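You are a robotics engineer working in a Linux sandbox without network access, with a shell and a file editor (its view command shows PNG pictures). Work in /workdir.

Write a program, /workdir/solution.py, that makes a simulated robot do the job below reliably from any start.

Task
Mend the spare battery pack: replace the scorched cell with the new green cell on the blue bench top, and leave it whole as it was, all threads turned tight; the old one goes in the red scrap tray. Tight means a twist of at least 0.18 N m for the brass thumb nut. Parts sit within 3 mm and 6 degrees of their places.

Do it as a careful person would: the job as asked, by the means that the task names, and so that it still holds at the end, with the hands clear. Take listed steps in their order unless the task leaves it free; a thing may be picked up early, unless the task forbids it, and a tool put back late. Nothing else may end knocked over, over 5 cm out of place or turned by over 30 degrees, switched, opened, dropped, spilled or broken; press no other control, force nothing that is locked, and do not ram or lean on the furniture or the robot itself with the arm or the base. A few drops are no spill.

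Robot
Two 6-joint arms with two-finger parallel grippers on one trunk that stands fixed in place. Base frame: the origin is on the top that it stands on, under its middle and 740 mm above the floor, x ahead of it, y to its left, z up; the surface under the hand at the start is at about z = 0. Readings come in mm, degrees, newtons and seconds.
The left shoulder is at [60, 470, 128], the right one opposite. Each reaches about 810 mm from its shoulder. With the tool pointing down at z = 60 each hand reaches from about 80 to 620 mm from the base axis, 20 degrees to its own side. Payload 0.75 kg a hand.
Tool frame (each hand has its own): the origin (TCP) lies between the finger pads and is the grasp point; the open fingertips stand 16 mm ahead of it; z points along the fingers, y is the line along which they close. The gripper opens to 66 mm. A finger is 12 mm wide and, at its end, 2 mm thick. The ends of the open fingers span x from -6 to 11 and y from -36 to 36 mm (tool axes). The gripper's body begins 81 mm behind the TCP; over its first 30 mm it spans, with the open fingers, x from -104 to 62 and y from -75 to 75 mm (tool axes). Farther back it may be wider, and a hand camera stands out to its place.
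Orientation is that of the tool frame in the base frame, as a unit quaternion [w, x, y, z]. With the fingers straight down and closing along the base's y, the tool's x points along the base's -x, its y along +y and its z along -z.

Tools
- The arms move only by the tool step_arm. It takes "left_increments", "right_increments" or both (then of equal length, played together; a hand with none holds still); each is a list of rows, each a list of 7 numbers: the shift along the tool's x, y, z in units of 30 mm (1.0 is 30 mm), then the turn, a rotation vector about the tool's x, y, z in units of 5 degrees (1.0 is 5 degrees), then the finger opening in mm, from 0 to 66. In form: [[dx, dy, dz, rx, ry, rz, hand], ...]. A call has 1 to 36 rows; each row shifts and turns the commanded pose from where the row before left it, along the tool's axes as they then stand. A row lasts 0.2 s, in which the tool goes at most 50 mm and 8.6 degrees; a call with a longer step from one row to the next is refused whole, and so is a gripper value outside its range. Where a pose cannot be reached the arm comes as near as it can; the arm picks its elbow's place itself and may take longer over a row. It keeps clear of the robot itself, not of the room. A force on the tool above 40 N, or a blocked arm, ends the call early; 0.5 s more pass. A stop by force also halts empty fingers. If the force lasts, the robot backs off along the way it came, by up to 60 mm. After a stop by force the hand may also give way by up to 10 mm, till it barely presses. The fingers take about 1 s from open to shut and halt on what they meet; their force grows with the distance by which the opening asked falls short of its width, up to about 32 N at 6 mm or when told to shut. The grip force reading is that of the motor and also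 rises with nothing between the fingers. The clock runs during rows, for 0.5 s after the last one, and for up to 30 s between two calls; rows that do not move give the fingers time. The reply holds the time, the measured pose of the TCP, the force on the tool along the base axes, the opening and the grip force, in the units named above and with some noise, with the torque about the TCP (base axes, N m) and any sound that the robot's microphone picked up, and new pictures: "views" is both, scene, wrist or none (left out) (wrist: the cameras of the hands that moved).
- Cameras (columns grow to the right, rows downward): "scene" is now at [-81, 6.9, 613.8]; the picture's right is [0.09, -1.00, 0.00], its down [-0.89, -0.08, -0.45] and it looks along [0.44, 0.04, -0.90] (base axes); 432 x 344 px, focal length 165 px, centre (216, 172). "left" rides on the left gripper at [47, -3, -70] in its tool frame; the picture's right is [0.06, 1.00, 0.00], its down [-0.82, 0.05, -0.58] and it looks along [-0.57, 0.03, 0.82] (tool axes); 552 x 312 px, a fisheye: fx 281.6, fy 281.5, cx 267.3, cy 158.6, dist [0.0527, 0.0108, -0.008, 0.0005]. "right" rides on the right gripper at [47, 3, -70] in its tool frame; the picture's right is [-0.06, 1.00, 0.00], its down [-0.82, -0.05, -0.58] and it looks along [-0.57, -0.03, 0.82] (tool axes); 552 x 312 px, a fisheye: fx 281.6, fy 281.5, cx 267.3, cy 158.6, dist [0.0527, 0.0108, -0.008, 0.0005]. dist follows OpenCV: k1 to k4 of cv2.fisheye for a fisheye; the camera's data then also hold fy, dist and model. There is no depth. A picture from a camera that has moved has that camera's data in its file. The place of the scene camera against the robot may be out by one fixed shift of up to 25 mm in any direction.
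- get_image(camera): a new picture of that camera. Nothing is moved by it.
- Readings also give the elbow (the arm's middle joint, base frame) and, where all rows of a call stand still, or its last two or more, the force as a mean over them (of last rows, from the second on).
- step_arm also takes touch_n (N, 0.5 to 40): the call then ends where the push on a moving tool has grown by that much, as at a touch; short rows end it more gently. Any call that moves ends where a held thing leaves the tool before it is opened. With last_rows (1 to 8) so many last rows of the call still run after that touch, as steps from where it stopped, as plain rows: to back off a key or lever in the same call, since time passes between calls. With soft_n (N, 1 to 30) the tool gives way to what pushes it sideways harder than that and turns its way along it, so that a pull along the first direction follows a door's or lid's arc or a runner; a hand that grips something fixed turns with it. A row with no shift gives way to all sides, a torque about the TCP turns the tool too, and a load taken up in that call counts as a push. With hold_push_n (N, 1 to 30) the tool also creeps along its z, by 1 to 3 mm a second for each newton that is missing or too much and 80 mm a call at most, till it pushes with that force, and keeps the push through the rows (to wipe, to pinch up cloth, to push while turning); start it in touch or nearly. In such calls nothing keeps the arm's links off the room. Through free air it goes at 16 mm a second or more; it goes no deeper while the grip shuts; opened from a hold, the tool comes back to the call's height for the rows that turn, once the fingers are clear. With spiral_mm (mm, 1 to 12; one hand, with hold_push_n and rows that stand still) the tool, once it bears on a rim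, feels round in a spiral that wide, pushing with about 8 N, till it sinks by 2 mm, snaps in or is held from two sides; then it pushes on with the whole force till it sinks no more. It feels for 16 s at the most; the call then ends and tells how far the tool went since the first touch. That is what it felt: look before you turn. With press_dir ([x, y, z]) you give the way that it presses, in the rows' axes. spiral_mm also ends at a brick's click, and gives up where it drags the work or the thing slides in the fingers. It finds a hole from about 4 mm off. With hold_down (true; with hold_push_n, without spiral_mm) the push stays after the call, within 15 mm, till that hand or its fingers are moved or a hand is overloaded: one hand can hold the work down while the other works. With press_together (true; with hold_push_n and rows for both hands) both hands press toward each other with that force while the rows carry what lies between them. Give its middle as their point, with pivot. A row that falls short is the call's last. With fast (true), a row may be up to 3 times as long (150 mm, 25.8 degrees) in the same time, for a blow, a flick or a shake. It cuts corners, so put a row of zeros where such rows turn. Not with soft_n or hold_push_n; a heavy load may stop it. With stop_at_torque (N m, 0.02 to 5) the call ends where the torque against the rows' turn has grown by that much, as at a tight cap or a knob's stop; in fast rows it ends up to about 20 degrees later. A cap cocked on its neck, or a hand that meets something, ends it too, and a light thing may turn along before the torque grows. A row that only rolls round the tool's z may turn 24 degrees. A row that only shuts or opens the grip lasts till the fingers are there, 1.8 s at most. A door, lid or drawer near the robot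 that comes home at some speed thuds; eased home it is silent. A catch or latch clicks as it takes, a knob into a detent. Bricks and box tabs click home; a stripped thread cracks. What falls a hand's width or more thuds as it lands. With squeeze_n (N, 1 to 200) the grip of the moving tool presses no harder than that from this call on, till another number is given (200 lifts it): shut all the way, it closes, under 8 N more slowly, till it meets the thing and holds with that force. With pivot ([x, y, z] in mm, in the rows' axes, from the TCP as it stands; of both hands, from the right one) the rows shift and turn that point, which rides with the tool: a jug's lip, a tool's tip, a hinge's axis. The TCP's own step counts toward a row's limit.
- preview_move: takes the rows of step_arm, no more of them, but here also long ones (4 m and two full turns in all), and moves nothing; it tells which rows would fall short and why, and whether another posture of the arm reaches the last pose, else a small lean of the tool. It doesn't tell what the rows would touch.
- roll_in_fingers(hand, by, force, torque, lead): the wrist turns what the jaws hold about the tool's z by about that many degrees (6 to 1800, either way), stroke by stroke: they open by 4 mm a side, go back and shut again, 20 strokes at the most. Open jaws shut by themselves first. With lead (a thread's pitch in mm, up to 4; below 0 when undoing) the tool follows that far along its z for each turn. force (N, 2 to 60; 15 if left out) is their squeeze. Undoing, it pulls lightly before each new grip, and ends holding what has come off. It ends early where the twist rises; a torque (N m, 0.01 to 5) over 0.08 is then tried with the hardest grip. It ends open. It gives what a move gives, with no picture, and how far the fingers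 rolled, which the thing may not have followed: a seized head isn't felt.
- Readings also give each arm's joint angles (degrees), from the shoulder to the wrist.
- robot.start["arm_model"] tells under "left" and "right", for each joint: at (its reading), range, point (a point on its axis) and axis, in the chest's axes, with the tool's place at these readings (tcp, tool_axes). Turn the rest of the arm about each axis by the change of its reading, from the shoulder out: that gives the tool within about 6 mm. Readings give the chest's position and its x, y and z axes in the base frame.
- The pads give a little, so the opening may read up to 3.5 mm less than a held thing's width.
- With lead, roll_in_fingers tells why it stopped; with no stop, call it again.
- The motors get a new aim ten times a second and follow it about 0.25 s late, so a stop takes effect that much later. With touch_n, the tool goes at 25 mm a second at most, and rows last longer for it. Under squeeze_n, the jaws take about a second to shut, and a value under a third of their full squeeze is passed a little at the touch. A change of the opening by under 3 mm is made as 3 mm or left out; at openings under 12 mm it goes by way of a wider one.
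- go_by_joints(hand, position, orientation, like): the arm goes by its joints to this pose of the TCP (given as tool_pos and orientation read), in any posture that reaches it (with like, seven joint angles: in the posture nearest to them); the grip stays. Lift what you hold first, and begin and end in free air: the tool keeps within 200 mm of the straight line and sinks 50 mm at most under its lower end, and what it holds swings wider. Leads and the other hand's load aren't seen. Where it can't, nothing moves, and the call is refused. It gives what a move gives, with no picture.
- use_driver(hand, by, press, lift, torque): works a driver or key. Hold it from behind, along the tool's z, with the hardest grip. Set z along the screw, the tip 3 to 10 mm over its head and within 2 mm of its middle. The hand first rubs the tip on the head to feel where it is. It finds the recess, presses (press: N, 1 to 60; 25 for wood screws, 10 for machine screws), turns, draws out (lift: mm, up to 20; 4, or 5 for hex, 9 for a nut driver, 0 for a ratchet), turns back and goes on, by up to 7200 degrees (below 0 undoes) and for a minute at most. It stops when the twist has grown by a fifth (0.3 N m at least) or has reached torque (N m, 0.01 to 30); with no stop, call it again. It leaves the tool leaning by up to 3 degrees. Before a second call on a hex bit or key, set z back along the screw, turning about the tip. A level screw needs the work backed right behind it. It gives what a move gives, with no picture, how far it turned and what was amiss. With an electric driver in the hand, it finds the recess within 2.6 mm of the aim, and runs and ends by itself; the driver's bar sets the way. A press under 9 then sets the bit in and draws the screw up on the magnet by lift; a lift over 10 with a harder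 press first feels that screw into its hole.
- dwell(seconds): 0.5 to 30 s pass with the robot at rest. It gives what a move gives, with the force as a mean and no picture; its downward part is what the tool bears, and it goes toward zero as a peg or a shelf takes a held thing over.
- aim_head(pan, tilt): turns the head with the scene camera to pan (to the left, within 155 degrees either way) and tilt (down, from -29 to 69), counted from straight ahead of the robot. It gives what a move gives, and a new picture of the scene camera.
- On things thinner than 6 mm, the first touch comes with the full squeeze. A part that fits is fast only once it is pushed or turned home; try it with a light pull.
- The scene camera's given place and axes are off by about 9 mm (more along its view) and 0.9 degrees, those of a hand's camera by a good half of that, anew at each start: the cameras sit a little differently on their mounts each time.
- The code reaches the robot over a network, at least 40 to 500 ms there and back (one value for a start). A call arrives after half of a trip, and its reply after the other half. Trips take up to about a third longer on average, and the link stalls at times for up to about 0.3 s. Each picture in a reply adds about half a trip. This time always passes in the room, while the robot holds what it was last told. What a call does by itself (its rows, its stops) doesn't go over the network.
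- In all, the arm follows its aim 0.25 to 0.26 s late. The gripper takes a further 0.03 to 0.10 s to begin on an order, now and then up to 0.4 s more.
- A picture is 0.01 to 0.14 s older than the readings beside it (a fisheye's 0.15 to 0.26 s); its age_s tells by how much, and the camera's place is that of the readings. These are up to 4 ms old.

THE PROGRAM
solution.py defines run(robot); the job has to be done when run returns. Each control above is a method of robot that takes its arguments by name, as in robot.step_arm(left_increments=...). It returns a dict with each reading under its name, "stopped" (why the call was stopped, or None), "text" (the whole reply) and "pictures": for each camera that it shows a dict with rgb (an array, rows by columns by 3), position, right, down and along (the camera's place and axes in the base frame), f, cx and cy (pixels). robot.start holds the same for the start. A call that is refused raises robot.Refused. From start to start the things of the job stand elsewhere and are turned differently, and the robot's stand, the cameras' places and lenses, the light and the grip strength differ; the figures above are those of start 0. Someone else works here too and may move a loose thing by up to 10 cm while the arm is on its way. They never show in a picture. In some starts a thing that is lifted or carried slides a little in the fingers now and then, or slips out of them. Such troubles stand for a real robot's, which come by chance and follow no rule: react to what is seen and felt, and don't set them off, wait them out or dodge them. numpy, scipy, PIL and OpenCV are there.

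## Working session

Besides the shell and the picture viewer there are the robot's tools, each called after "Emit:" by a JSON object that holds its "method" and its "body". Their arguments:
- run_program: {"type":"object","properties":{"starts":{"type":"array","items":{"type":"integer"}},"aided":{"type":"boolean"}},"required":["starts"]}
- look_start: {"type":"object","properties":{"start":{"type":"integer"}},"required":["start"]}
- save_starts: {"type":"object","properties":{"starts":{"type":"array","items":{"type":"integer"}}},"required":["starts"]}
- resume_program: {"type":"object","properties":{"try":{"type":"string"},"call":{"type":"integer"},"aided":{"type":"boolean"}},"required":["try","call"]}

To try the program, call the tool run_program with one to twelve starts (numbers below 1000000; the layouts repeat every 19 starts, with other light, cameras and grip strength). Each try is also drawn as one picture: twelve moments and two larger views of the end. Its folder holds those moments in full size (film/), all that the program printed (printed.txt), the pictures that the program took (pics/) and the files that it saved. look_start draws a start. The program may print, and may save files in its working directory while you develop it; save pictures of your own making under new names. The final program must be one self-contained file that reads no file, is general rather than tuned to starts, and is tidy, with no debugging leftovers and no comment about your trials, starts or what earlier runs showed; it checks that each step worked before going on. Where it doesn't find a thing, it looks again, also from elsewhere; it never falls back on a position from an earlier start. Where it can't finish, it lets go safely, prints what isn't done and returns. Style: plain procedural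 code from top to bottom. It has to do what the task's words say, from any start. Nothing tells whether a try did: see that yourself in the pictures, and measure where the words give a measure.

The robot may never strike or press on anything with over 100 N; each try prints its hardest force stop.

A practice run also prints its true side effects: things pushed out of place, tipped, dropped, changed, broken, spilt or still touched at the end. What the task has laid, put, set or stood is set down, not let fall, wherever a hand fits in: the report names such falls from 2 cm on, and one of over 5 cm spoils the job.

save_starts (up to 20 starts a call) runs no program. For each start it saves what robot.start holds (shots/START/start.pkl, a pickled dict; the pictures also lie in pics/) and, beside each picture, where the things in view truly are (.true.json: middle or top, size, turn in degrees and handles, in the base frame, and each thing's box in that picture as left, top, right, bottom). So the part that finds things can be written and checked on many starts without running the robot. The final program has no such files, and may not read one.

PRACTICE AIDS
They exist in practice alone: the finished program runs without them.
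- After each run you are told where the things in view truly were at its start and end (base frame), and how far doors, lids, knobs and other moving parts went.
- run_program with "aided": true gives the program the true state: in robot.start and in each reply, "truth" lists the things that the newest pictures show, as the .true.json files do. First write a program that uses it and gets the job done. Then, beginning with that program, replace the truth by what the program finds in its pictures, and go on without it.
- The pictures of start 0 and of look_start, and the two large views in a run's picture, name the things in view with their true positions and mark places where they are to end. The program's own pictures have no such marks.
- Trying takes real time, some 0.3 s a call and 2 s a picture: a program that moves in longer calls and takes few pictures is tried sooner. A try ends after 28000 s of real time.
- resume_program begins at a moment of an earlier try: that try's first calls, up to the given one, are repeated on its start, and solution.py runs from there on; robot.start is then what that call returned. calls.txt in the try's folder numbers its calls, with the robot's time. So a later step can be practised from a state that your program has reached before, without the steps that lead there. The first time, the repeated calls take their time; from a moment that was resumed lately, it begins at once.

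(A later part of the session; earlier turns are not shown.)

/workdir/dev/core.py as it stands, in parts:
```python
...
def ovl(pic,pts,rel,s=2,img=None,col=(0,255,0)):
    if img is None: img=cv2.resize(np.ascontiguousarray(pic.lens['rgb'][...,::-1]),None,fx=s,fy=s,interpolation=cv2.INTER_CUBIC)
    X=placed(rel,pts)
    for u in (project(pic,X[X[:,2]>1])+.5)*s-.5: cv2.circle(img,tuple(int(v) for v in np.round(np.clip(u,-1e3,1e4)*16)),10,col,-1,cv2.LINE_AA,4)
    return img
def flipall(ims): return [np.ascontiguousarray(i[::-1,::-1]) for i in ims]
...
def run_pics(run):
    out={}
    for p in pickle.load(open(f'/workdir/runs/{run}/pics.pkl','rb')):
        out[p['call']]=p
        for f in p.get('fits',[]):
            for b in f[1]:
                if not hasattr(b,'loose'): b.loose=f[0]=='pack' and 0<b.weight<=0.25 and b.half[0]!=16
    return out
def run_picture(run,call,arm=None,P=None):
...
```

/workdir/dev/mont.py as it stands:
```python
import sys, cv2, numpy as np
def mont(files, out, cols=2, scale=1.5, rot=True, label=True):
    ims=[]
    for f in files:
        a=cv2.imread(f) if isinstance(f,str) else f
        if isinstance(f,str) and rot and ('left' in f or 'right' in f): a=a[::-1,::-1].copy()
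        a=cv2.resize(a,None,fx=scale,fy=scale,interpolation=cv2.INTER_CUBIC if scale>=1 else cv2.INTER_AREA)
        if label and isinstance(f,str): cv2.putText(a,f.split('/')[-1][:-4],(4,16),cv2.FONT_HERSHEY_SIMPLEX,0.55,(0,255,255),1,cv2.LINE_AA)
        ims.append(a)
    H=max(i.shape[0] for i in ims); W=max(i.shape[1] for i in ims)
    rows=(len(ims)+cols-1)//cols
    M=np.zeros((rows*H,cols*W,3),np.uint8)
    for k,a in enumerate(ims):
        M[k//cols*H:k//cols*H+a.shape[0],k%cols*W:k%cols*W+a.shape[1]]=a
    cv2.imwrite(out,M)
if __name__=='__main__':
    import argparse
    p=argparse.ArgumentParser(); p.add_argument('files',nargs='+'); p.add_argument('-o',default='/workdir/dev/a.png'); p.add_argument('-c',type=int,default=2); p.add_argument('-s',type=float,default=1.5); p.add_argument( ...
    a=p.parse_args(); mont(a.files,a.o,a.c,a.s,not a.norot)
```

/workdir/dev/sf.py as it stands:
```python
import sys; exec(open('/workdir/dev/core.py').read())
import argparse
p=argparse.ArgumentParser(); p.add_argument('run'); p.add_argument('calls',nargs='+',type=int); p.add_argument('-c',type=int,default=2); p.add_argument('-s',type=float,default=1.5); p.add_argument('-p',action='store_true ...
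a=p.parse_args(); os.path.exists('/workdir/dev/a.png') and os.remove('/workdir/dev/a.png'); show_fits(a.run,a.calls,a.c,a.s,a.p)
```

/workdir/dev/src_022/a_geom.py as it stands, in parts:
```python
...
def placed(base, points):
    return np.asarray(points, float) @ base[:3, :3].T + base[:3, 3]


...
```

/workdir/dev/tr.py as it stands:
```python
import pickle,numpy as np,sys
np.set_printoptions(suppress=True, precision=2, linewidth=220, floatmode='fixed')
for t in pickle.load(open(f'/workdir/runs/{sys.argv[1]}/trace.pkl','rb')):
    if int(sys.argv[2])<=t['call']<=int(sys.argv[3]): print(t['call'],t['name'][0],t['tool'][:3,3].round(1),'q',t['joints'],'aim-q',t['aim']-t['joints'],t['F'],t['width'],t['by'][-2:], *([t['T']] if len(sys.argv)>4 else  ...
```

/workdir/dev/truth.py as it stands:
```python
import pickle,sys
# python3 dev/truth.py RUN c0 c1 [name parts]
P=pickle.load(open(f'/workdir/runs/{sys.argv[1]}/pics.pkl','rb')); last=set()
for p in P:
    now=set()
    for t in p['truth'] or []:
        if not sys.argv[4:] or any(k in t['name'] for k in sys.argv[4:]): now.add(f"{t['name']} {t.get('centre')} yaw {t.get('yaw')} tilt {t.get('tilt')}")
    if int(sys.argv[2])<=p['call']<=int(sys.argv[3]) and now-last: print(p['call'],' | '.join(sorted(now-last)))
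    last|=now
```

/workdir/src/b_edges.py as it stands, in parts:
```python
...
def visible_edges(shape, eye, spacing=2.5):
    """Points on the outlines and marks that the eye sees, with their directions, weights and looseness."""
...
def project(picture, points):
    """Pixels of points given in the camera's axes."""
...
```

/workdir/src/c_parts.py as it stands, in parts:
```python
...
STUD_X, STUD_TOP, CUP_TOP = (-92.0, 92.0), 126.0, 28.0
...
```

```bash
cd /workdir && awk '/== 8/,0' runs/026_start27/log.txt | cut -c1-260 | head -70
```

```text
== 8 fit the new cell call 282 t 595.8 cpu 105
  [285] r new cell [175.4 -77.7  21.7] -0.4 d  0.81/0.86/115 0.78/0.85/98 0.56/0.77/54
  [287] r new cell [174.9 -79.1  22.4] -172.4 d [-0.05 -1.36  1.17  0.    0.45  0.37] 0.88/0.70/147 0.88/0.70/148 0.61/0.62/66
  [291] r new cell [174.4 -79.   22. ] -156.6 d [-0.02  0.28 -0.89  0.   -0.4   0.15] 0.81/0.80/120 0.81/0.80/119 0.28/0.54/17
  [292] r settle 0 [ 0.33  0.02 -0.41 -0.05  0.   -0.09] F [0.1, 0.6, 2.0]
  [293] r new cell [174.2 -78.6  22.5] -13.1 d [-0.16  0.38  0.52  0.   -0.12  0.03] 0.79/0.87/118 0.40/1.00/30 0.23/0.50/11
  [295] r settle glide [ 0.31 -0.67 -0.14 -0.    0.08 -0.06] F [0.5, 0.8, 1.5]
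  [295] r settle 0 [ 0.31 -0.67 -0.14 -0.    0.08 -0.06] F [0.5, 0.8, 1.5]
  [297] r hold new cell w 31.0 [-0.51 -0.55  0.92  0.08 -0.64 -0.16] 0.79/0.98/179
  [299] r hold new cell w 31.0 [-0.13 -0.03  0.31 -0.   -0.22 -0.23] 0.78/0.98/181
  [303] r hold new cell w 31.0 [ 0.33  0.07 -0.47 -0.    0.38  0.25] 0.77/0.90/166
  [304] l settle 0 [-0.42  0.14  0.58  0.02  0.02  0.02] F [0.5, -1.1, 1.8]
  [305] l NO new cell 0.24/-0.04/8
  [306] l settle 1 [ 0.1   1.03 -0.16  0.02  0.18  0.32] F [-0.6, -0.2, 2.4]
  [307] l NO new cell 0.19/-0.09/5
  [310] l settle glide [ 0.03 -0.73  1.4  -0.25 -0.07  0.11] F [-1.9, 3.5, 0.0]
  [314] r hold new cell w 31.0 [ 0.14  0.03 -0.13  0.   -0.36  0.08] 0.81/0.90/184
  [316] l settle 1 [-0.33 -0.05  0.51 -0.14  0.05  0.07] F [1.4, -3.3, 0.1]
  [317] l NO new cell 0.32/0.04/15
  [318] l settle 0 [-0.15  0.65 -0.19 -0.29  0.37  0.15] F [0.7, 0.6, 2.1]
  [319] l NO new cell 0.25/-0.08/9
  [321] l settle glide [ 0.15 -0.16  1.39 -0.1   0.02 -0.06] F [-1.7, 3.8, -0.7]
  [325] r hold new cell w 31.0 [ 0.03 -0.04 -0.02  0.01 -0.33 -0.05] 0.81/0.89/184
  [326] l settle 1 [-0.83 -0.27  0.75 -0.1   0.17 -0.2 ] F [0.4, -1.2, -3.6]
  [327] l NO new cell 0.27/-0.07/11
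  [328] l settle 1 [ 0.3   0.35 -0.66  0.15  0.16  0.32] F [0.7, -0.3, 1.4]
  [329] l NO new cell 0.24/-0.06/8
  [331] l settle glide [ 0.25 -0.42  0.94  0.01 -0.06  0.23] F [-1.7, 2.9, -0.4]
  [335] l hold new cell w 27.9 NO 0.22/0.35/8 0.22/0.34/8 0.22/0.22/8
  [338] l hold new cell w 27.8 NO 0.37/0.62/24 0.20/0.16/6 0.20/0.15/6
  [338] l pack [152.  163.8   0. ] -53.9 d [-0.14 -0.06 -0.   -0.   -0.    0.07] 0.85/0.89/55t 0.52/0.76/56 0.28/0.88/19 e [ 1.72  0.24 -0.07 -3.72  0.56  1.11]
  [340] l hold new cell w 27.8 NO 0.26/0.55/10 0.25/-0.42/9 0.24/-0.42/9
  [340] l pack [151.8 164.5   0. ] -53.9 d [-0.17  0.75 -0.   -0.   -0.   -0.  ] 0.72/0.91/276t 0.73/0.91/279 0.72/0.91/279 e [ 1.71  0.23 -0.09 -3.74  0.57  1.08]
  [342] l hold new cell w 27.8 NO 0.27/0.59/9 0.27/0.58/9 0.19/-0.39/5
  [343] l settle 1 [-0.38  0.37 -0.31  0.07  0.13  0.06] F [0.6, -0.2, 1.7]
  [346] ! AGAIN the new cell slipped out of the left hand
  [349] l pack [152.2 164.4   0. ] -53.9 d [ 0.36 -0.1  -0.   -0.    0.   -0.04] 0.69/0.77/210t 0.70/0.77/212 0.69/0.77/210 e [ 1.71  0.24 -0.07 -3.74  0.57  1.09]
  [349] l NO new cell 0.46/-0.09/33
  [351] l pack [152.2 164.5   0. ] -54.0 d [ 0.07  0.07 -0.   -0.    0.   -0.1 ] 0.71/0.78/297t 0.72/0.78/301 0.71/0.78/294 e [ 1.71  0.22 -0.06 -3.74  0.55  1.03]
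  [351] l NO new cell 0.33/-0.14/17
  [353] l pack [152.2 164.4   0. ] -53.9 d [-0.01 -0.08 -0.   -0.   -0.01  0.06] 0.76/0.63/472t 0.77/0.63/476 0.76/0.63/473 e [ 1.72  0.19 -0.07 -3.74  0.53  1.03]
  [353] l NO new cell 0.38/-0.24/24
  [359] below [(238, array([210., 210.,  16.]), np.float64(-0.01)), (76, array([217., 215.,  16.]), np.float64(0.01)), (238, array([210., 210.,  16.]), np.float64(-0.01)), (159, array([210., 210.,  16.]), np.float64(-0.01)), (108, array([117., 212.,  29.]), np
  [361] ! AGAIN the right arm cannot reach [219. 192. 171.]
  [361] ! AGAIN the right arm cannot reach [219. 192. 171.]
  [361] ! AGAIN the right arm cannot reach [219. 192. 171.]
  [361] ! AGAIN the right arm cannot reach [219. 192. 171.]
  [361] STOPPED the right arm cannot reach [219. 192. 171.] w, job.left)
    ~~~~~~~~~~^^^^^^^^^^^^^^^^^^^^^^^^
  File "solution.py", line 1503, in fetch_cell
    pick(job, first, cell)
    ~~~~^^^^^^^^^^^^^^^^^^
  File "solution.py", line 1188, in pick
    approach(job, arm, thing, choose_grip)
    ~~~~~~~~^^^^^^^^^^^^^^^^^^^^^^^^^^^^^^
  File "solution.py", line 1125, in approach
    move_over(arm, raised(goal, clearance + 45))
    ~~~~~~~~~^^^^^^^^^^^^^^^^^^^^^^^^^^^^^^^^^^^
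  File "solution.py", line 873, in move_over
    travel(arm, raised(goal, height - goal[2, 3]))
    ~~~~~~^^^^^^^^^^^^^^^^^^^^^^^^^^^^^^^^^^^^^^^^
  File "solution.py", line 801, in travel
    wanted, arm.trim = reach_for(arm, goal), np.zeros(6)
                       ~~~~~~~~~^^^^^^^^^^^
  File "solution.py", line 739, in reach_for
    raise Trouble(f"the {arm.name} arm cannot reach {np.round(goal[:3, 3])}")
<run_path>.Trouble: the right arm cannot reach [219. 192. 171.]
```

```bash
cd /workdir && python3 dev/sf.py 026_start27 293 299 303 305 307 335 -c 2 -s 1.2
```

```text
(no output)
```

View /workdir/dev/a.png

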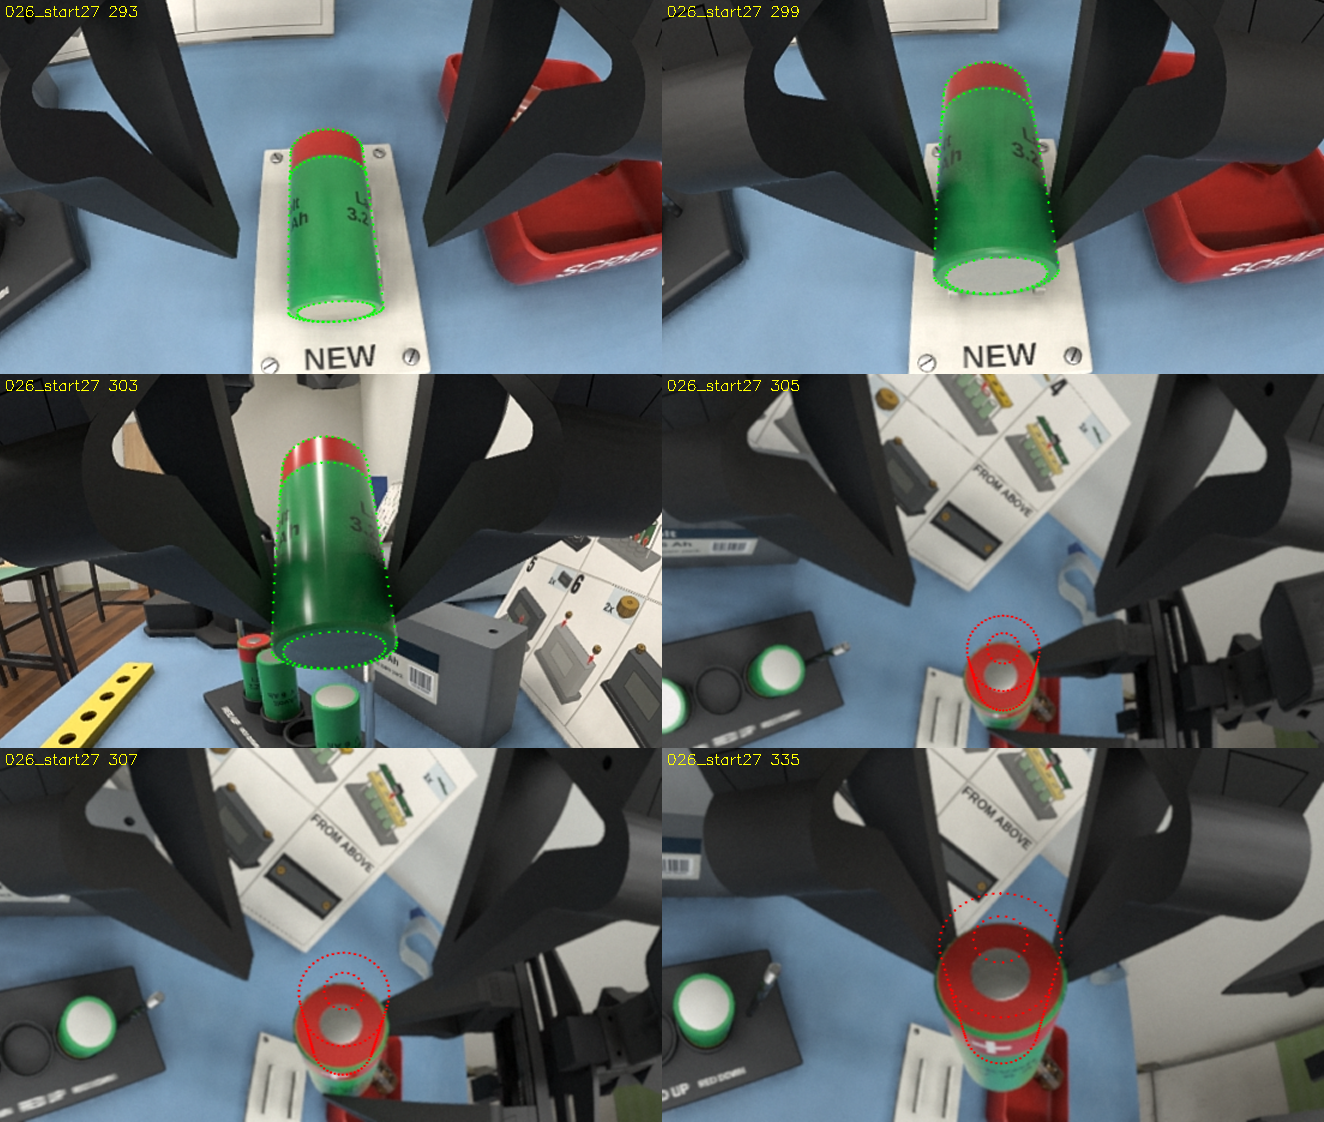

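```bash
cd /workdir && python3 dev/sf.py 026_start21 452 454 456 459 462 464 -c 2 -s 1.2; python3 dev/tr.py 026_start21 455 462; python3 dev/truth.py 026_start21 440 464 nut base | cut -c1-200
```

```text
455 l [ 55.30 174.50 160.10] q [ 90.61  -9.36 114.02  -0.50  78.79  -0.61] aim-q [-0.02 -0.28 -0.08  0.15 -0.05  0.39] [0.3, -0.1, 1.3] 24.5 ['follow', 'play']
456 l [ 55.30 174.50 160.10] q [ 90.60  -9.36 114.04  -0.49  78.79  -0.49] aim-q [-0.01 -0.28 -0.10  0.14 -0.06  0.27] [0.6, 0.1, 1.4] 24.5 ['look', 'play']
457 l [ 55.30 174.60 148.50] q [ 90.60  -8.68 115.62  -0.47  76.66  -0.21] aim-q [ 0.05 -0.29  0.21  0.21 -0.50 -0.09] [0.2, -0.9, 1.6] 24.5 ['settle', 'hop']
458 l [ 55.70 173.50 144.10] q [ 90.54  -8.55 116.36  -0.51  75.31  -0.25] aim-q [ 0.13  0.00  0.64  0.26 -0.80 -0.21] [1.8, -0.7, 14.2] 24.5 ['glide', 'hop']
459 l [ 55.70 173.20 143.90] q [ 90.53  -8.56 116.41  -0.49  75.13  -0.25] aim-q [ 0.14  0.01  0.59  0.24 -0.62 -0.20] [0.0, -0.8, 13.3] 24.3 ['look', 'play']
460 l [ 55.30 174.80 139.90] q [ 90.57  -8.38 117.03  -0.44  74.71  -0.33] aim-q [ 0.10 -0.17 -0.02  0.19 -0.20 -0.12] [0.6, -0.4, 1.6] 42.3 ['set_opening', 'play']
461 l [ 54.80 175.90 210.80] q [ 90.67 -11.34 106.21  -0.41  88.36  -0.40] aim-q [-0.10 -0.87 -1.01  0.00  0.15 -0.09] [-1.3, -0.5, -2.3] 42.3 ['follow', 'play']
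462 l [ 54.90 175.90 211.20] q [ 90.65 -11.37 106.14  -0.41  88.41  -0.38] aim-q [-0.08 -0.84 -0.94  0.00  0.10 -0.11] [0.4, -0.9, -2.6] 42.3 ['look', 'play']
449 brass thumb nut [334.0, 314.0, 37.0] yaw -23.0 tilt 0
452 brass thumb nut [59.0, 180.0, 174.0] yaw -13.0 tilt 1
454 brass thumb nut [45.0, 172.0, 181.0] yaw -146.0 tilt 1
456 brass thumb nut [52.0, 178.0, 149.0] yaw -77.0 tilt 0
459 brass thumb nut [52.0, 177.0, 134.0] yaw -76.0 tilt 6
462 brass thumb nut [44.0, 168.0, 129.0] yaw -39.0 tilt 90
```

View /workdir/dev/a.png

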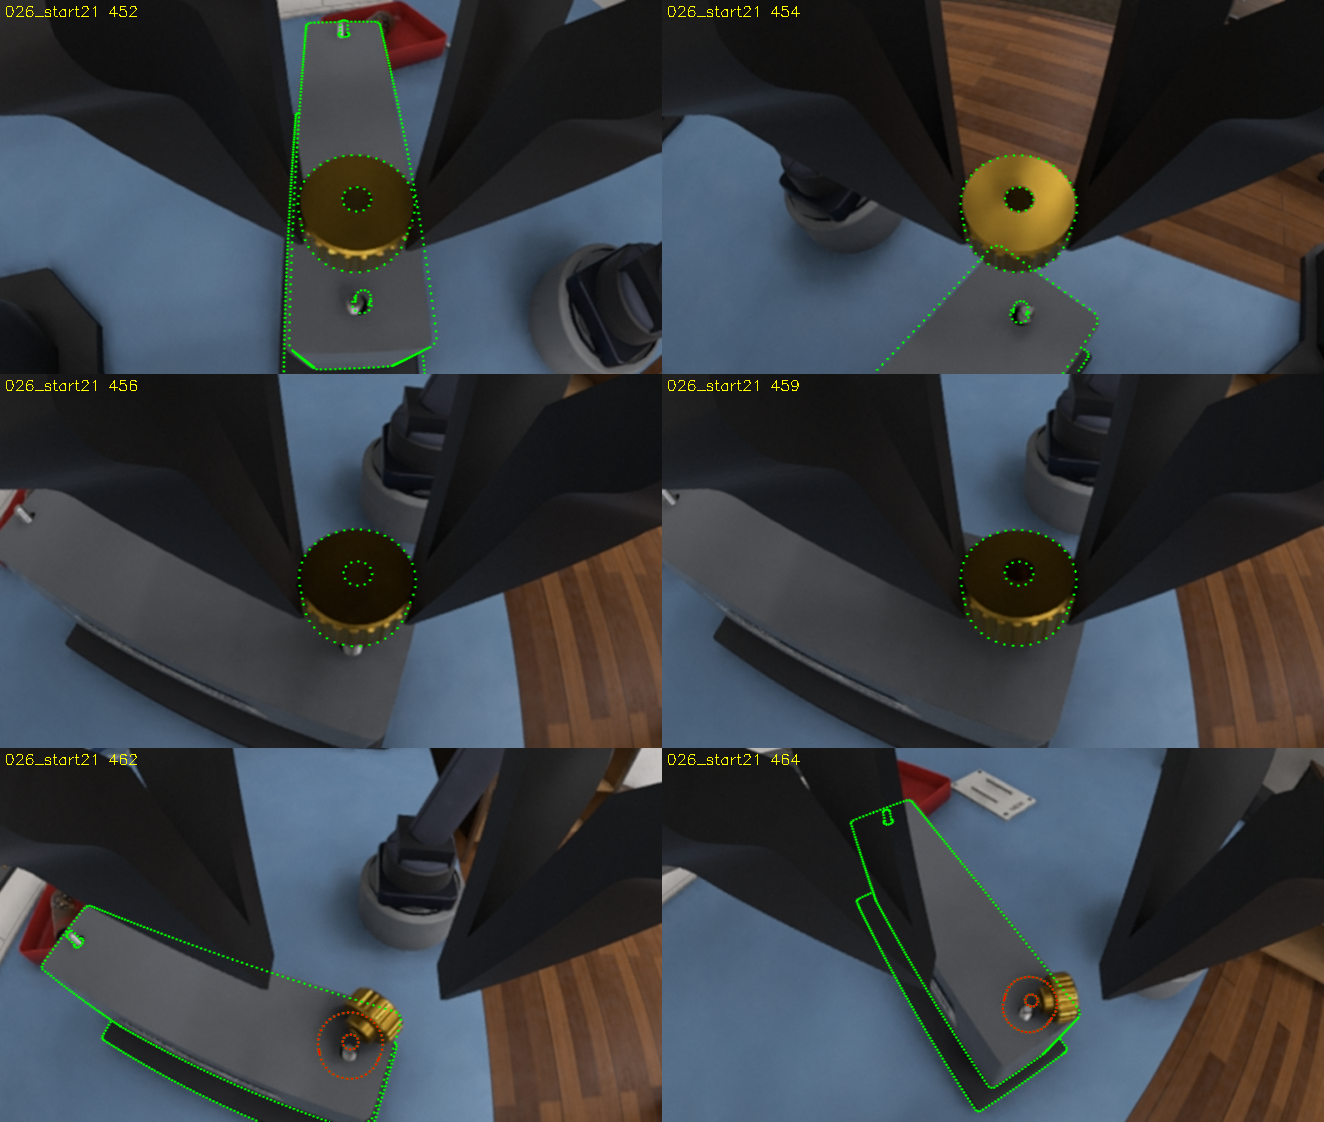

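```bash
cd /workdir && awk '/== 10/,/== 12/' runs/026_start21/log.txt | grep -v settle | cut -c1-200 | grep -v hold; python3 dev/truth.py 026_start21 374 464 base hood | cut -c1-200; cat dev/truth.py
```

```text
== 10 put back the board call 374 t 770.4 cpu 130
  [379] l board [350.1 609.7   2.7] 75.2 d [-0.32 -0.19 -0.35 -0.06  0.17 -0.01] 0.93/0.95/173 0.93/0.95/174 0.93/0.95/173
  [381] l board [350.2 609.6   2.6] 75.1 d [-0.82  0.38 -0.64  0.17  0.18 -0.13] 0.84/0.94/156 0.84/0.94/157 0.84/0.94/156
  [390] l pack [144.  154.5   0. ] -15.2 d [ 0.12  0.06 -0.    0.   -0.   -0.02] 0.93/0.99/201t 0.93/0.99/203 0.93/0.99/203 e [ 0.64 -0.44 -0.01  0.19 -2.34  1.67]
  [396] lag [-0.15  0.79 -0.51 -0.17  0.7  -1.79]
  [399] lag [ 0.21 -0.29  0.38  0.2  -0.34  0.57]
  [402] l pack [144.5 154.1   0. ] -15.1 d [ 0.42 -0.35  0.    0.    0.    0.02] 0.65/0.96/276t 0.68/0.96/289 0.68/0.96/289 e [ 0.64 -0.43  0.01  0.18 -2.34  1.67]
  [402] l board [143.3 153.8  84.8] -15.2 d [-0.66 -0.18  0.1  -0.02 -0.15 -0.09] 0.80/0.89/147
  [402] sits board [-0.8  -0.04 -0.15 -0.9  -0.41  0.36]
== 11 put back the hood call 402 t 820.9 cpu 141
  [405] l hood [189.6 269.5   1.1] -15.2 d [-0.42 -0.13  0.25  0.01  0.11  0.06] 0.97/0.98/130 0.97/0.98/129 0.97/0.98/129
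  [407] l hood [189.9 269.3   1. ] -15.2 d [ 0.32 -0.04 -0.12 -0.09  0.   -0.01] 0.82/0.97/113 0.82/0.97/113 0.82/0.97/112
  [417] l pack [144.5 154.2   0. ] -15.0 d [ 0.01  0.11 -0.    0.01 -0.02  0.09] 0.78/0.86/94t 0.75/0.86/90 0.75/0.86/89 e [ 0.63 -0.5  -0.02  0.1  -2.35  1.78]
  [432] lag [-0.12  1.31 -1.42 -0.24  0.86 -1.67]
  [434] lag [ 0.71 -0.5   0.56  0.62 -0.82  1.19]
  [437] l pack [144.6 153.5   0. ] -15.0 d [ 0.12 -0.68 -0.    0.   -0.01  0.04] 0.79/0.96/102t 0.80/0.97/102 0.80/0.97/101 e [ 0.63 -0.43  0.12  0.09 -2.35  1.78]
  [437] l hood [144.4 152.9  14.3] -15.1 d [-0.14 -0.62  0.28 -0.23  0.03 -0.12] 0.88/0.97/112
  [437] sits hood [-0.2  -0.56  0.29 -0.3  -0.93  0.39]
== 12 screw on a nut call 437 t 870.8 cpu 147
413 battery pack hood [184.0, 273.0, 81.0] yaw -15.0 tilt 0
417 battery pack hood [71.0, 194.0, 199.0] yaw 50.0 tilt 1
419 battery pack hood [140.0, 156.0, 192.0] yaw -14.0 tilt 0
426 battery pack hood [140.0, 158.0, 84.0] yaw -15.0 tilt 0
432 battery pack hood [140.0, 158.0, 71.0] yaw -15.0 tilt 0
434 battery pack hood [141.0, 156.0, 65.0] yaw -15.0 tilt 0
import pickle,sys
# python3 dev/truth.py RUN c0 c1 [name parts]
P=pickle.load(open(f'/workdir/runs/{sys.argv[1]}/pics.pkl','rb')); last=set()
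for p in P:
    now=set()
    for t in p['truth'] or []:
        if not sys.argv[4:] or any(k in t['name'] for k in sys.argv[4:]): now.add(f"{t['name']} {t.get('centre')} yaw {t.get('yaw')} tilt {t.get('tilt')}")
    if int(sys.argv[2])<=p['call']<=int(sys.argv[3]) and now-last: print(p['call'],' | '.join(sorted(now-last)))
    last|=now
```

```bash
cd /workdir && for r in runs/026_start* runs/022_start*; do awk '/== 12/,0' $r/log.txt | grep -B3 -A8 " lag " | awk -v r=$r '/settle glide/{g=$0} / lag /{l=$0; print r, g, l} /sits|blocked|AGAIN/{print "      ", $0}' | sed 's/runs\///; s/l settle glide//; s/r settle glide//' | cut -c1-170; done
```

```text
026_start21   [458]  [ 0.86 -1.15  3.71 -0.27 -0.12  0.16] F [1.8, -0.7, 14.2]   [459] lag [ 1.03 -1.85  1.96]
         [466] ! AGAIN the nut does not sit right
026_start22   [447]  [ 0.09 -0.14  0.7  -0.06 -0.05 -0.05] F [1.2, 0.0, 8.8]   [448] lag [ 0.17 -0.17 -0.29]
         [451] sits nut [-0.03  0.26  0.63]
026_start22   [526]  [-0.29 -0.1   1.23 -0.36 -0.07 -0.19] F [0.9, -6.0, 4.2]   [527] lag [-0.21 -0.15  0.3 ]
         [530] sits nut [0.09 0.17 0.46]
026_start23   [452]  [ 0.84 -0.29  0.98  0.06 -0.09 -0.  ] F [1.1, 0.1, 7.9]   [453] lag [ 0.91 -0.29 -0.13]
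         [456] sits nut [ 0.67 -0.24 -0.54]
026_start23   [547]  [ 0.53  0.03  1.11 -0.18 -0.07  0.12] F [2.5, -3.7, 7.9]   [548] lag [0.62 0.02 0.14]
         [551] sits nut [0.03 0.14 0.71]
026_start24   [476]  [-0.51 -0.1   0.59 -0.1   0.01  0.22] F [0.6, 1.3, 6.7]   [477] lag [-0.55 -0.01 -0.42]
         [480] sits nut [-0.07  0.3   1.15]
026_start24   [565]  [ 0.41 -0.35  0.71 -0.06  0.05 -0.11] F [0.1, -1.4, 7.7]   [566] lag [ 0.55 -0.51 -0.35]
         [569] sits nut [0.27 0.15 1.53]
026_start26   [447]  [-0.27 -0.2   0.67 -0.27 -0.04 -0.02] F [0.6, -0.8, 8.1]   [448] lag [-0.25 -0.21 -0.36]
         [451] sits nut [-0.14 -0.22 -0.19]
026_start26   [529]  [ 0.7   0.28  1.37  0.12 -0.09  0.24] F [-1.0, 0.5, 8.0]   [530] lag [0.67 0.37 0.47]
         [533] sits nut [ 0.11 -0.08 -0.45]
026_start28   [480]  [-0.47 -0.78  1.08 -0.22  0.01 -0.14] F [-0.5, -1.3, 7.1]   [481] lag [-0.3  -1.07  0.07]
         [484] sits nut [ 0.   -0.16 -0.33]
026_start28   [577]  [-0.32 -0.93  0.5  -0.2   0.05  0.  ] F [0.3, -1.9, 5.6]   [578] lag [-0.33 -0.89 -0.22]
         [581] sits nut [-0.3  -0.03  0.18]
026_start31   [542]  [-0.2  -0.43  1.13 -0.16  0.07  0.07] F [0.5, -1.2, 10.7]   [543] lag [-0.19 -0.4   0.24]
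         [546] sits nut [-0.44 -0.68 -1.55]
026_start31   [701]  [-0.74  0.3   1.33  0.01  0.21  0.  ] F [-1.1, 3.9, 12.0]   [702] lag [-0.79  0.15  0.27]
         [705] sits nut [-0.02  0.14 -0.33]
026_start33   [463]  [ 0.4  -0.36  0.43 -0.12 -0.17  0.12] F [0.2, -1.5, 6.7]   [464] lag [ 0.49 -0.51 -0.66]
         [467] sits nut [ 0.12 -0.09 -0.05]
026_start33   [541]  [ 0.74  0.07  0.27 -0.35 -0.38  0.09] F [1.1, -3.0, 4.8]   [542] lag [ 0.92 -0.18 -0.73]
         [545] sits nut [ 0.24 -0.35 -0.95]
026_start34   [481]  [ 0.35  0.59  1.37  0.1  -0.18 -0.14] F [0.1, 1.4, 9.0]   [482] lag [0.42 0.56 0.33]
         [485] sits nut [0.1  0.23 0.06]
026_start34   [655]  [-0.27 -0.09  0.9  -0.07  0.06 -0.21] F [-0.4, -1.2, 9.6]   [656] lag [-0.22 -0.14 -0.1 ]
         [659] sits nut [-0.32  0.01  0.21]
026_start35   [459]  [-0.03  0.27  0.36  0.18  0.14  0.04] F [0.8, 0.7, 7.8]   [460] lag [ 0.06  0.56 -0.34]
         [463] sits nut [ 0.01  0.21 -0.43]
026_start35   [545]  [ 0.83  0.97  0.66  0.27 -0.    0.17] F [0.9, -1.9, 6.4]   [546] lag [ 0.86  0.97 -0.39]
         [549] sits nut [1.43 0.45 0.13]
026_start37   [469]  [ 0.11 -0.2   0.37 -0.12  0.    0.09] F [-0.5, -1.9, 8.5]   [470] lag [ 0.11 -0.32 -0.61]
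         [473] sits nut [-0.04 -0.15 -0.1 ]
026_start37   [559]  [ 0.58 -0.4   0.81 -0.23 -0.2  -0.08] F [1.0, -1.4, 10.1]   [560] lag [ 0.63 -0.59 -0.21]
         [563] sits nut [-0.03  0.04  0.79]
022_start19   [454]  [ 0.48  0.12  0.42  0.11  0.18 -0.2 ] F [0.1, 0.8, 6.7]   [455] lag [ 0.45  0.18 -0.65]
         [458] sits nut [ 0.51  0.43 -1.88]
022_start19   [541]  [-0.69 -0.72  1.07 -0.17  0.03  0.02] F [-0.5, -0.4, 9.4]   [542] lag [-0.74 -0.85 -0.07]
         [545] sits nut [-0.35  0.13  0.69]
022_start20   [474]  [-1.1  -0.68  1.11 -0.34  0.1  -0.17] F [0.7, -1.2, 8.4]   [475] lag [-1.08 -0.73  0.08]
         [478] sits nut [-0.38 -0.47 -1.07]
022_start20   [563]  [ 0.84  0.75  1.15  0.11 -0.01  0.02] F [0.2, 1.5, 7.0]   [564] lag [1.   0.86 0.41]
         [567] sits nut [-0.17  0.18  0.77]
022_start25   [500]  [-0.79 -0.47  0.92  0.08  0.06 -0.1 ] F [-0.1, 0.4, 8.5]   [501] lag [-0.62 -0.31 -0.09]
         [504] sits nut [-0.42  0.11  0.61]
022_start25   [573]  [-0.08 -0.75  0.78 -0.08 -0.03 -0.13] F [-1.6, 1.2, 10.2]   [574] lag [-0.26 -0.86 -0.13]
         [577] sits nut [-0.45  0.02  1.06]
022_start28   [579]  [-0.11  0.47  4.28 -0.07 -0.05  0.14] F [-0.6, 6.0, 19.9]   [580] lag [-0.13  0.51  3.68]
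         [580] blocked 0
022_start28   [585]  [ 0.25 -1.07  4.61 -0.39 -0.11 -0.  ] F [-0.7, 3.2, 19.1]   [586] lag [ 0.35 -1.39  3.54]
         [586] blocked 1
022_start28   [590]  [-0.06  0.65  4.7  -0.25 -0.05  0.04] F [-1.5, 5.2, 18.8]   [591] lag [-0.06  0.61  3.95]
         [591] blocked 2
022_start28   [595]  [ 0.    0.24  4.2  -0.28 -0.18  0.06] F [0.1, 5.0, 19.7]   [596] lag [-0.09  0.3   3.73]
         [596] blocked 3
022_start28   [607]  [-0.78 -2.64  2.92 -0.67 -0.12 -0.14] F [0.1, -2.1, 8.4]   [608] lag [-0.97 -3.33  1.15]
         [613] sits nut [ 0.34  0.2  -1.73]
022_start32   [449]  [ 0.03 -0.64  0.56 -0.3  -0.18 -0.06] F [0.1, -0.9, 5.8]   [450] lag [ 0.31 -0.83 -0.38]
         [453] sits nut [-0.16  0.15  0.79]
022_start32   [529]  [-0.03 -0.67  1.36 -0.02  0.06 -0.13] F [-0.7, -3.0, 1.5]   [530] lag [-0.12 -1.   -0.41]
         [533] sits nut [-0.18 -0.09 -0.01]
022_start35   [467]  [ 1.06  0.79  1.01 -0.01 -0.14  0.24] F [0.3, 1.6, 9.4]   [468] lag [1.12 0.99 0.18]
         [471] sits nut [ 0.96  0.01 -0.65]
022_start35   [628]  [ 1.01  0.7   0.72  0.04 -0.04 -0.12] F [-0.7, 2.2, 3.1]   [629] lag [ 1.02  0.72 -0.35]
         [632] sits nut [ 0.74  0.   -0.2 ]
022_start36   [464]  [ 0.51 -0.41  1.5  -0.36  0.05  0.05] F [0.4, -0.9, 7.7]   [465] lag [ 0.56 -0.57  0.47]
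         [468] sits nut [0.47 0.08 1.12]
022_start36   [578]  [ 1.01  0.33  0.95  0.25 -0.   -0.08] F [1.1, 0.8, 6.4]   [579] lag [0.97 0.25 0.04]
         [582] sits nut [ 0.46  0.29 -1.43]
022_start37   [502]  [-0.45 -0.18  1.14  0.26  0.01 -0.04] F [1.1, 0.1, 10.7]   [503] lag [-0.58 -0.15  0.09]
         [506] sits nut [-0.59  0.08 -0.04]
022_start37   [598]  [ 0.4   0.15  0.55 -0.03 -0.07 -0.07] F [0.4, 0.4, 7.5]   [599] lag [ 0.4   0.18 -0.45]
         [602] sits nut [ 0.13 -0.19 -0.61]
```

```bash
cd /workdir && cat > dev/t60.py <<'E'
import sys; exec(open('/workdir/dev/core.py').read())
ims=[]
for spec in sys.argv[1:]:
    run,cs=spec.split(':'); P=run_pics(run)
    for c in map(int,cs.split(',')):
        arm,pic=run_picture(run,c,P=P)
        f=[f for f in P[c]['fits'] if f[0]=='pack'][0]; rel=f[2] if f[2] is not None else f[3]
        st=min(STUD_X,key=lambda x:norm(placed(rel,(x,0,120))))
        u=project(pic,placed(rel,(st,0,120))); s=7
        img=ovl(pic,np.zeros((0,3)),np.eye(4),s); im2=ovl(pic,visible_edges(f[1],inv(rel)[:3,3],1.0)[0],rel,s)
        x,y=(u*s).astype(int); pad=lambda i:cv2.copyMakeBorder(i,200,200,200,200,0)[y+200-150:y+200+150,x+200-150:x+200+150]
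        ims+=flipall([cv2.convertScaleAbs(pad(img),alpha=1.5),pad(im2)])
mont(ims,'/workdir/dev/a.png',4,1)
E
grep "l pack\|r pack" runs/026_start22/log.txt | awk -F'[][]' '$2>426' | cut -c1-60 | head -4;  python3 dev/t60.py 026_start21:452,454,462,464 026_start22:441,443
```

```text
  [441] l pack [160.3 118.9   0. ] -86.2 d [-0.14  0.11 -0. 
  [443] l pack [160.3 118.6   0. ] -86.2 d [ 0.04 -0.29  0. 
  [451] l pack [160.1 118.4   0. ] -86.3 d [-0.25 -0.24 -0. 
  [454] l pack [160.3 118.7   0. ] -86.4 d [ 0.23  0.27 -0. 
```

View /workdir/dev/a.png

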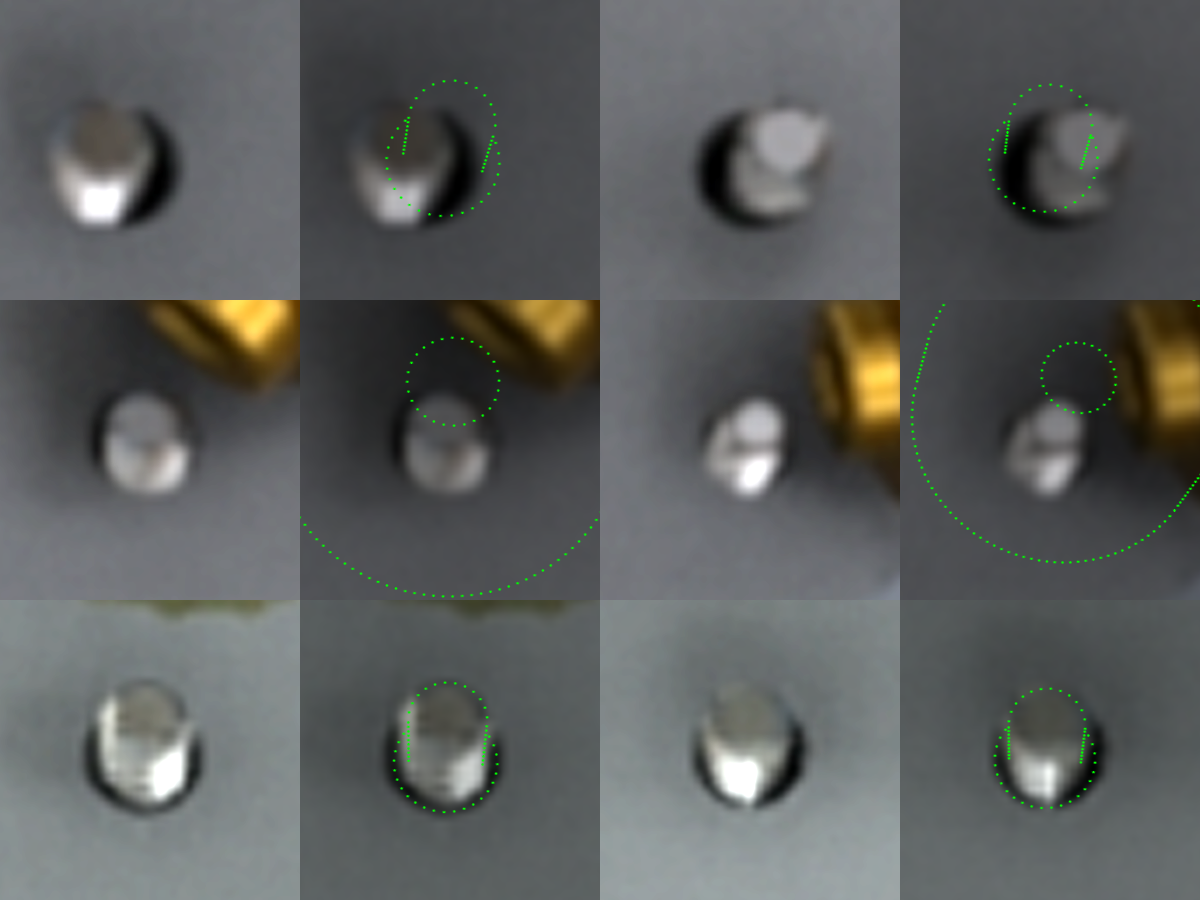

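```bash
cd /workdir && for r in 22 23 24 26 28 31 33 34 35 37; do echo "--- $r"; grep -E "==  ?(1|2|12|13) |nut height|twist|blocked|AGAIN|NO |STOP|REFUSED" runs/026_start$r/log.txt | awk '/twist/{t=t" "$3; next} {if(t){print "   twists"t; t=""} print}END{if(t)print "   twists"t}' | grep -v "torque\|twist has\|twist gr" | cut -c1-130; done | head -190
```

```text
--- 22
  [7] l NO pack 
== 1 take off a nut call 38 t 130.3 cpu 85
  [76] nut height 122.0 1.1295452016815581
== 2 take off a nut call 98 t 280.2 cpu 103
  [137] nut height 122.1 1.1298208696479153
== 12 screw on a nut call 426 t 864.3 cpu 191
  [487] nut height 116.0 1.0717527338861044
   twists -0.16 -0.06 -0.17 -0.24 -0.32
== 13 screw on a nut call 503 t 1032.2 cpu 210
  [560] nut height 117.5 1.0698451359043797
   twists -0.01 -0.04 -0.04 -0.05 -0.06 0.0 -0.03 -0.03 -0.05 -0.05 -0.04 -0.03 -0.06 -0.05 -0.0 -0.01 -0.04 -0.01 -0.06 -0.03 -0.
  [653] nut height 116.6 1.0604678223324333
   twists -0.15 -0.13 -0.15 -0.29 -0.35
--- 23
== 1 take off a nut call 38 t 109.2 cpu 35
  [76] nut height 121.9 1.0607822434265852
== 2 take off a nut call 98 t 267.5 cpu 55
  [136] nut height 122.0 1.0543916238192999
== 12 screw on a nut call 431 t 860.0 cpu 137
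  [492] nut height 116.1 0.9389898899014242
   twists -0.15 -0.15 -0.15 -0.1 -0.2 -0.25 -0.28 -0.34
== 13 screw on a nut call 511 t 1038.5 cpu 155
  [517] l NO nut 0.00/1.00/0 0.00/1.00/0 0.00/1.00/0
  [522] l NO nut 0.00/1.00/0 0.00/0.99/0 0.00/1.00/0
  [584] nut height 116.8 0.9282881935518559
   twists -0.09 -0.05 -0.08 -0.03 -0.01 -0.04 -0.08 -0.04 -0.04 -0.02 -0.06 -0.04 -0.06 -0.01 -0.04 -0.04 -0.05 -0.05 -0.02 -0.01 
  [684] nut height 116.6 0.9953600831055793
   twists -0.27 -0.31
--- 24
  [7] l NO pack 
== 1 take off a nut call 38 t 134.8 cpu 85
  [91] nut height 122.0 0.9969533567907681
== 2 take off a nut call 113 t 296.1 cpu 100
  [150] nut height 121.3 0.9758066444931845
  [183] STOP left stopped in row 7 (left hand): the held thing left the tool; the commanded pose is now the measured one [1.6, -0.
  [183] ! AGAIN the hood slipped out of the left hand
== 12 screw on a nut call 454 t 867.4 cpu 183
  [525] nut height 115.9 0.8561110143574158
   twists -0.2 -0.23 -0.29 -0.32
== 13 screw on a nut call 540 t 1037.6 cpu 201
  [605] nut height 115.7 0.8713278257394534
   twists -0.22 -0.12 -0.08 -0.18 -0.2 -0.23 -0.29 -0.29
--- 26
== 1 take off a nut call 38 t 99.2 cpu 33
  [76] nut height 122.1 1.1390747980547895
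== 2 take off a nut call 98 t 248.1 cpu 55
  [135] nut height 121.8 1.1383902580709047
== 12 screw on a nut call 426 t 812.6 cpu 141
  [487] nut height 116.0 1.0419940680405821
   twists -0.07 -0.09 -0.11 -0.15 -0.2 -0.2 -0.27 -0.31
== 13 screw on a nut call 506 t 984.9 cpu 162
  [569] nut height 115.7 1.031353336138074
   twists -0.14 -0.15 -0.06 -0.22 -0.26 -0.24 -0.25 -0.3
--- 28
  [7] l NO pack 
== 1 take off a nut call 38 t 101.2 cpu 34
  [75] nut height 121.9 1.1111826685785196
== 2 take off a nut call 97 t 258.9 cpu 58
  [153] nut height 121.9 1.11420949845395
  [298] r NO old cell 0.51/-0.10/29 0.34/0.83/9 0.26/0.60/7
  [334] l NO pack 0.80/0.34/33t 0.29/0.41/23 0.25/0.26/16
== 12 screw on a nut call 455 t 868.0 cpu 160
  [520] nut height 115.9 1.0054964636451138
   twists -0.17 -0.09 -0.11 -0.17 -0.23 -0.31
== 13 screw on a nut call 537 t 1044.8 cpu 178
  [541] l NO nut 0.00/1.00/0 0.00/1.00/0 0.00/1.00/0
  [564] l NO pack 0.42/0.89/25t 0.36/0.83/11 0.31/0.87/10
  [632] nut height 115.9 0.9662844668895287
   twists -0.26 -0.03 -0.1 -0.14 -0.22 -0.28 -0.3
--- 31
  [7] l NO pack 
  [34] r NO pack 0.50/-0.04/178t 0.51/-0.04/184 0.45/-0.05/155
== 1 take off a nut call 38 t 133.7 cpu 85
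  [165] nut height 121.8 0.5641352222425637
== 2 take off a nut call 187 t 383.1 cpu 102
  [224] nut height 121.8 0.9888086194010443
  [371] r NO new cell 0.46/0.06/36 0.31/0.07/16 0.23/0.28/6
  [371] r NO new cell 0.29/0.32/9 0.28/0.62/6 0.30/0.53/4
  [483] l NO hood 0.25/0.68/13 0.22/0.40/13 0.18/0.60/9
== 12 screw on a nut call 519 t 990.6 cpu 195
  [663] nut height 116.0 0.4838433952772532
   twists -0.14 -0.21 -0.28 -0.29
== 13 screw on a nut call 678 t 1255.9 cpu 214
  [695] l NO pack 0.41/0.98/25t 0.49/1.00/31 0.44/1.00/27
  [741] nut height 116.0 0.9192146541774607
   twists -0.17 -0.12 -0.11 -0.17 -0.2 -0.26 -0.28
--- 33
== 1 take off a nut call 38 t 130.8 cpu 82
  [76] nut height 122.2 1.3208792356942276
== 2 take off a nut call 98 t 281.2 cpu 99
  [136] nut height 122.0 1.3179026503452715
  [246] l hold old cell w 31.0 NO 0.46/0.57/26 0.46/0.57/26 0.47/0.57/26
  [287] r NO old cell 0.49/-0.10/29 0.37/0.93/10 0.34/0.87/10
  [290] r NO new cell 0.44/0.54/10 0.31/0.37/9 0.30/0.25/9
  [292] r NO new cell 0.45/0.29/37 0.42/0.25/33 0.43/-0.22/35
  [317] l NO new cell 0.49/0.75/40
== 12 screw on a nut call 441 t 886.4 cpu 189
  [504] nut height 116.1 1.2201609309857686
   twists -0.29 -0.27
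== 13 screw on a nut call 517 t 1053.8 cpu 207
  [582] nut height 116.0 1.1610172088497301
   twists -0.13 -0.07 -0.1 -0.14 -0.15 -0.19 -0.24 -0.28 -0.3
--- 34
  [7] l NO pack 
== 1 take off a nut call 38 t 113.2 cpu 35
  [75] nut height 121.9 1.0194757785600987
== 2 take off a nut call 97 t 268.8 cpu 55
  [136] nut height 122.1 1.0990379094682796
  [246] l hold old cell w 30.9 NO 0.43/0.53/24 0.44/0.52/26 0.44/0.52/26
  [277] r NO old cell 0.37/0.53/16 0.46/-0.01/24 0.29/0.54/9
  [280] r NO new cell 0.38/0.82/14 0.44/0.58/10 0.35/0.40/8
  [280] r NO new cell 0.39/0.46/9 0.22/0.57/3 0.18/0.76/1
  [284] r NO new cell 0.28/0.66/11 0.17/-0.32/6
  [336] blocked 0
  [358] l hold new cell w 30.9 NO 0.55/0.10/65 0.55/0.09/65 0.55/0.09/65
== 12 screw on a nut call 457 t 937.6 cpu 147
  [518] nut height 116.8 0.9275142774439413
   twists -0.01 -0.03 0.01 -0.01 0.02 -0.05 -0.03 -0.04 -0.02 -0.03 -0.03 -0.03 -0.02 -0.01 -0.02 -0.04 -0.04 -0.06 -0.03 -0.02 -0
  [612] nut height 116.6 0.9419445772807598
   twists -0.08 -0.15 -0.15 -0.18 -0.19 -0.2 -0.26 -0.31
== 13 screw on a nut call 631 t 1282.1 cpu 182
  [695] nut height 116.2 1.0290423590928035
   twists -0.24 -0.31
--- 35
  [7] l NO pack 
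== 1 take off a nut call 38 t 117.9 cpu 35
  [76] nut height 122.0 1.1195635883727857
== 2 take off a nut call 98 t 290.6 cpu 59
  [136] nut height 122.1 1.1312422187417885
  [255] r NO old cell 0.60/0.37/44
== 12 screw on a nut call 429 t 968.1 cpu 139
  [499] nut height 116.0 1.0419050464367858
   twists -0.07 -0.09 -0.04 -0.05 -0.07 -0.04 -0.12 -0.21 -0.12 -0.24 -0.22 -0.27 -0.31
== 13 screw on a nut call 524 t 1191.6 cpu 159
  [573] nut height 119.4 1.0577731320751027
  [599] nut height 116.5 1.0427237591853755
   twists -0.18 -0.25 -0.28 -0.25 -0.26
--- 37
  [7] l NO pack 
== 1 take off a nut call 38 t 173.0 cpu 131
  [97] nut height 123.6 1.1963668236479457
== 2 take off a nut call 120 t 364.7 cpu 147
  [158] nut height 122.0 1.17752584357678
== 12 screw on a nut call 448 t 1040.3 cpu 228
  [524] nut height 116.2 1.0614456132811745
   twists -0.14 -0.21 -0.27 -0.3
== 13 screw on a nut call 538 t 1249.2 cpu 247
  [599] nut height 116.0 1.1206237681706663
   twists -0.25 -0.28 -0.33
```

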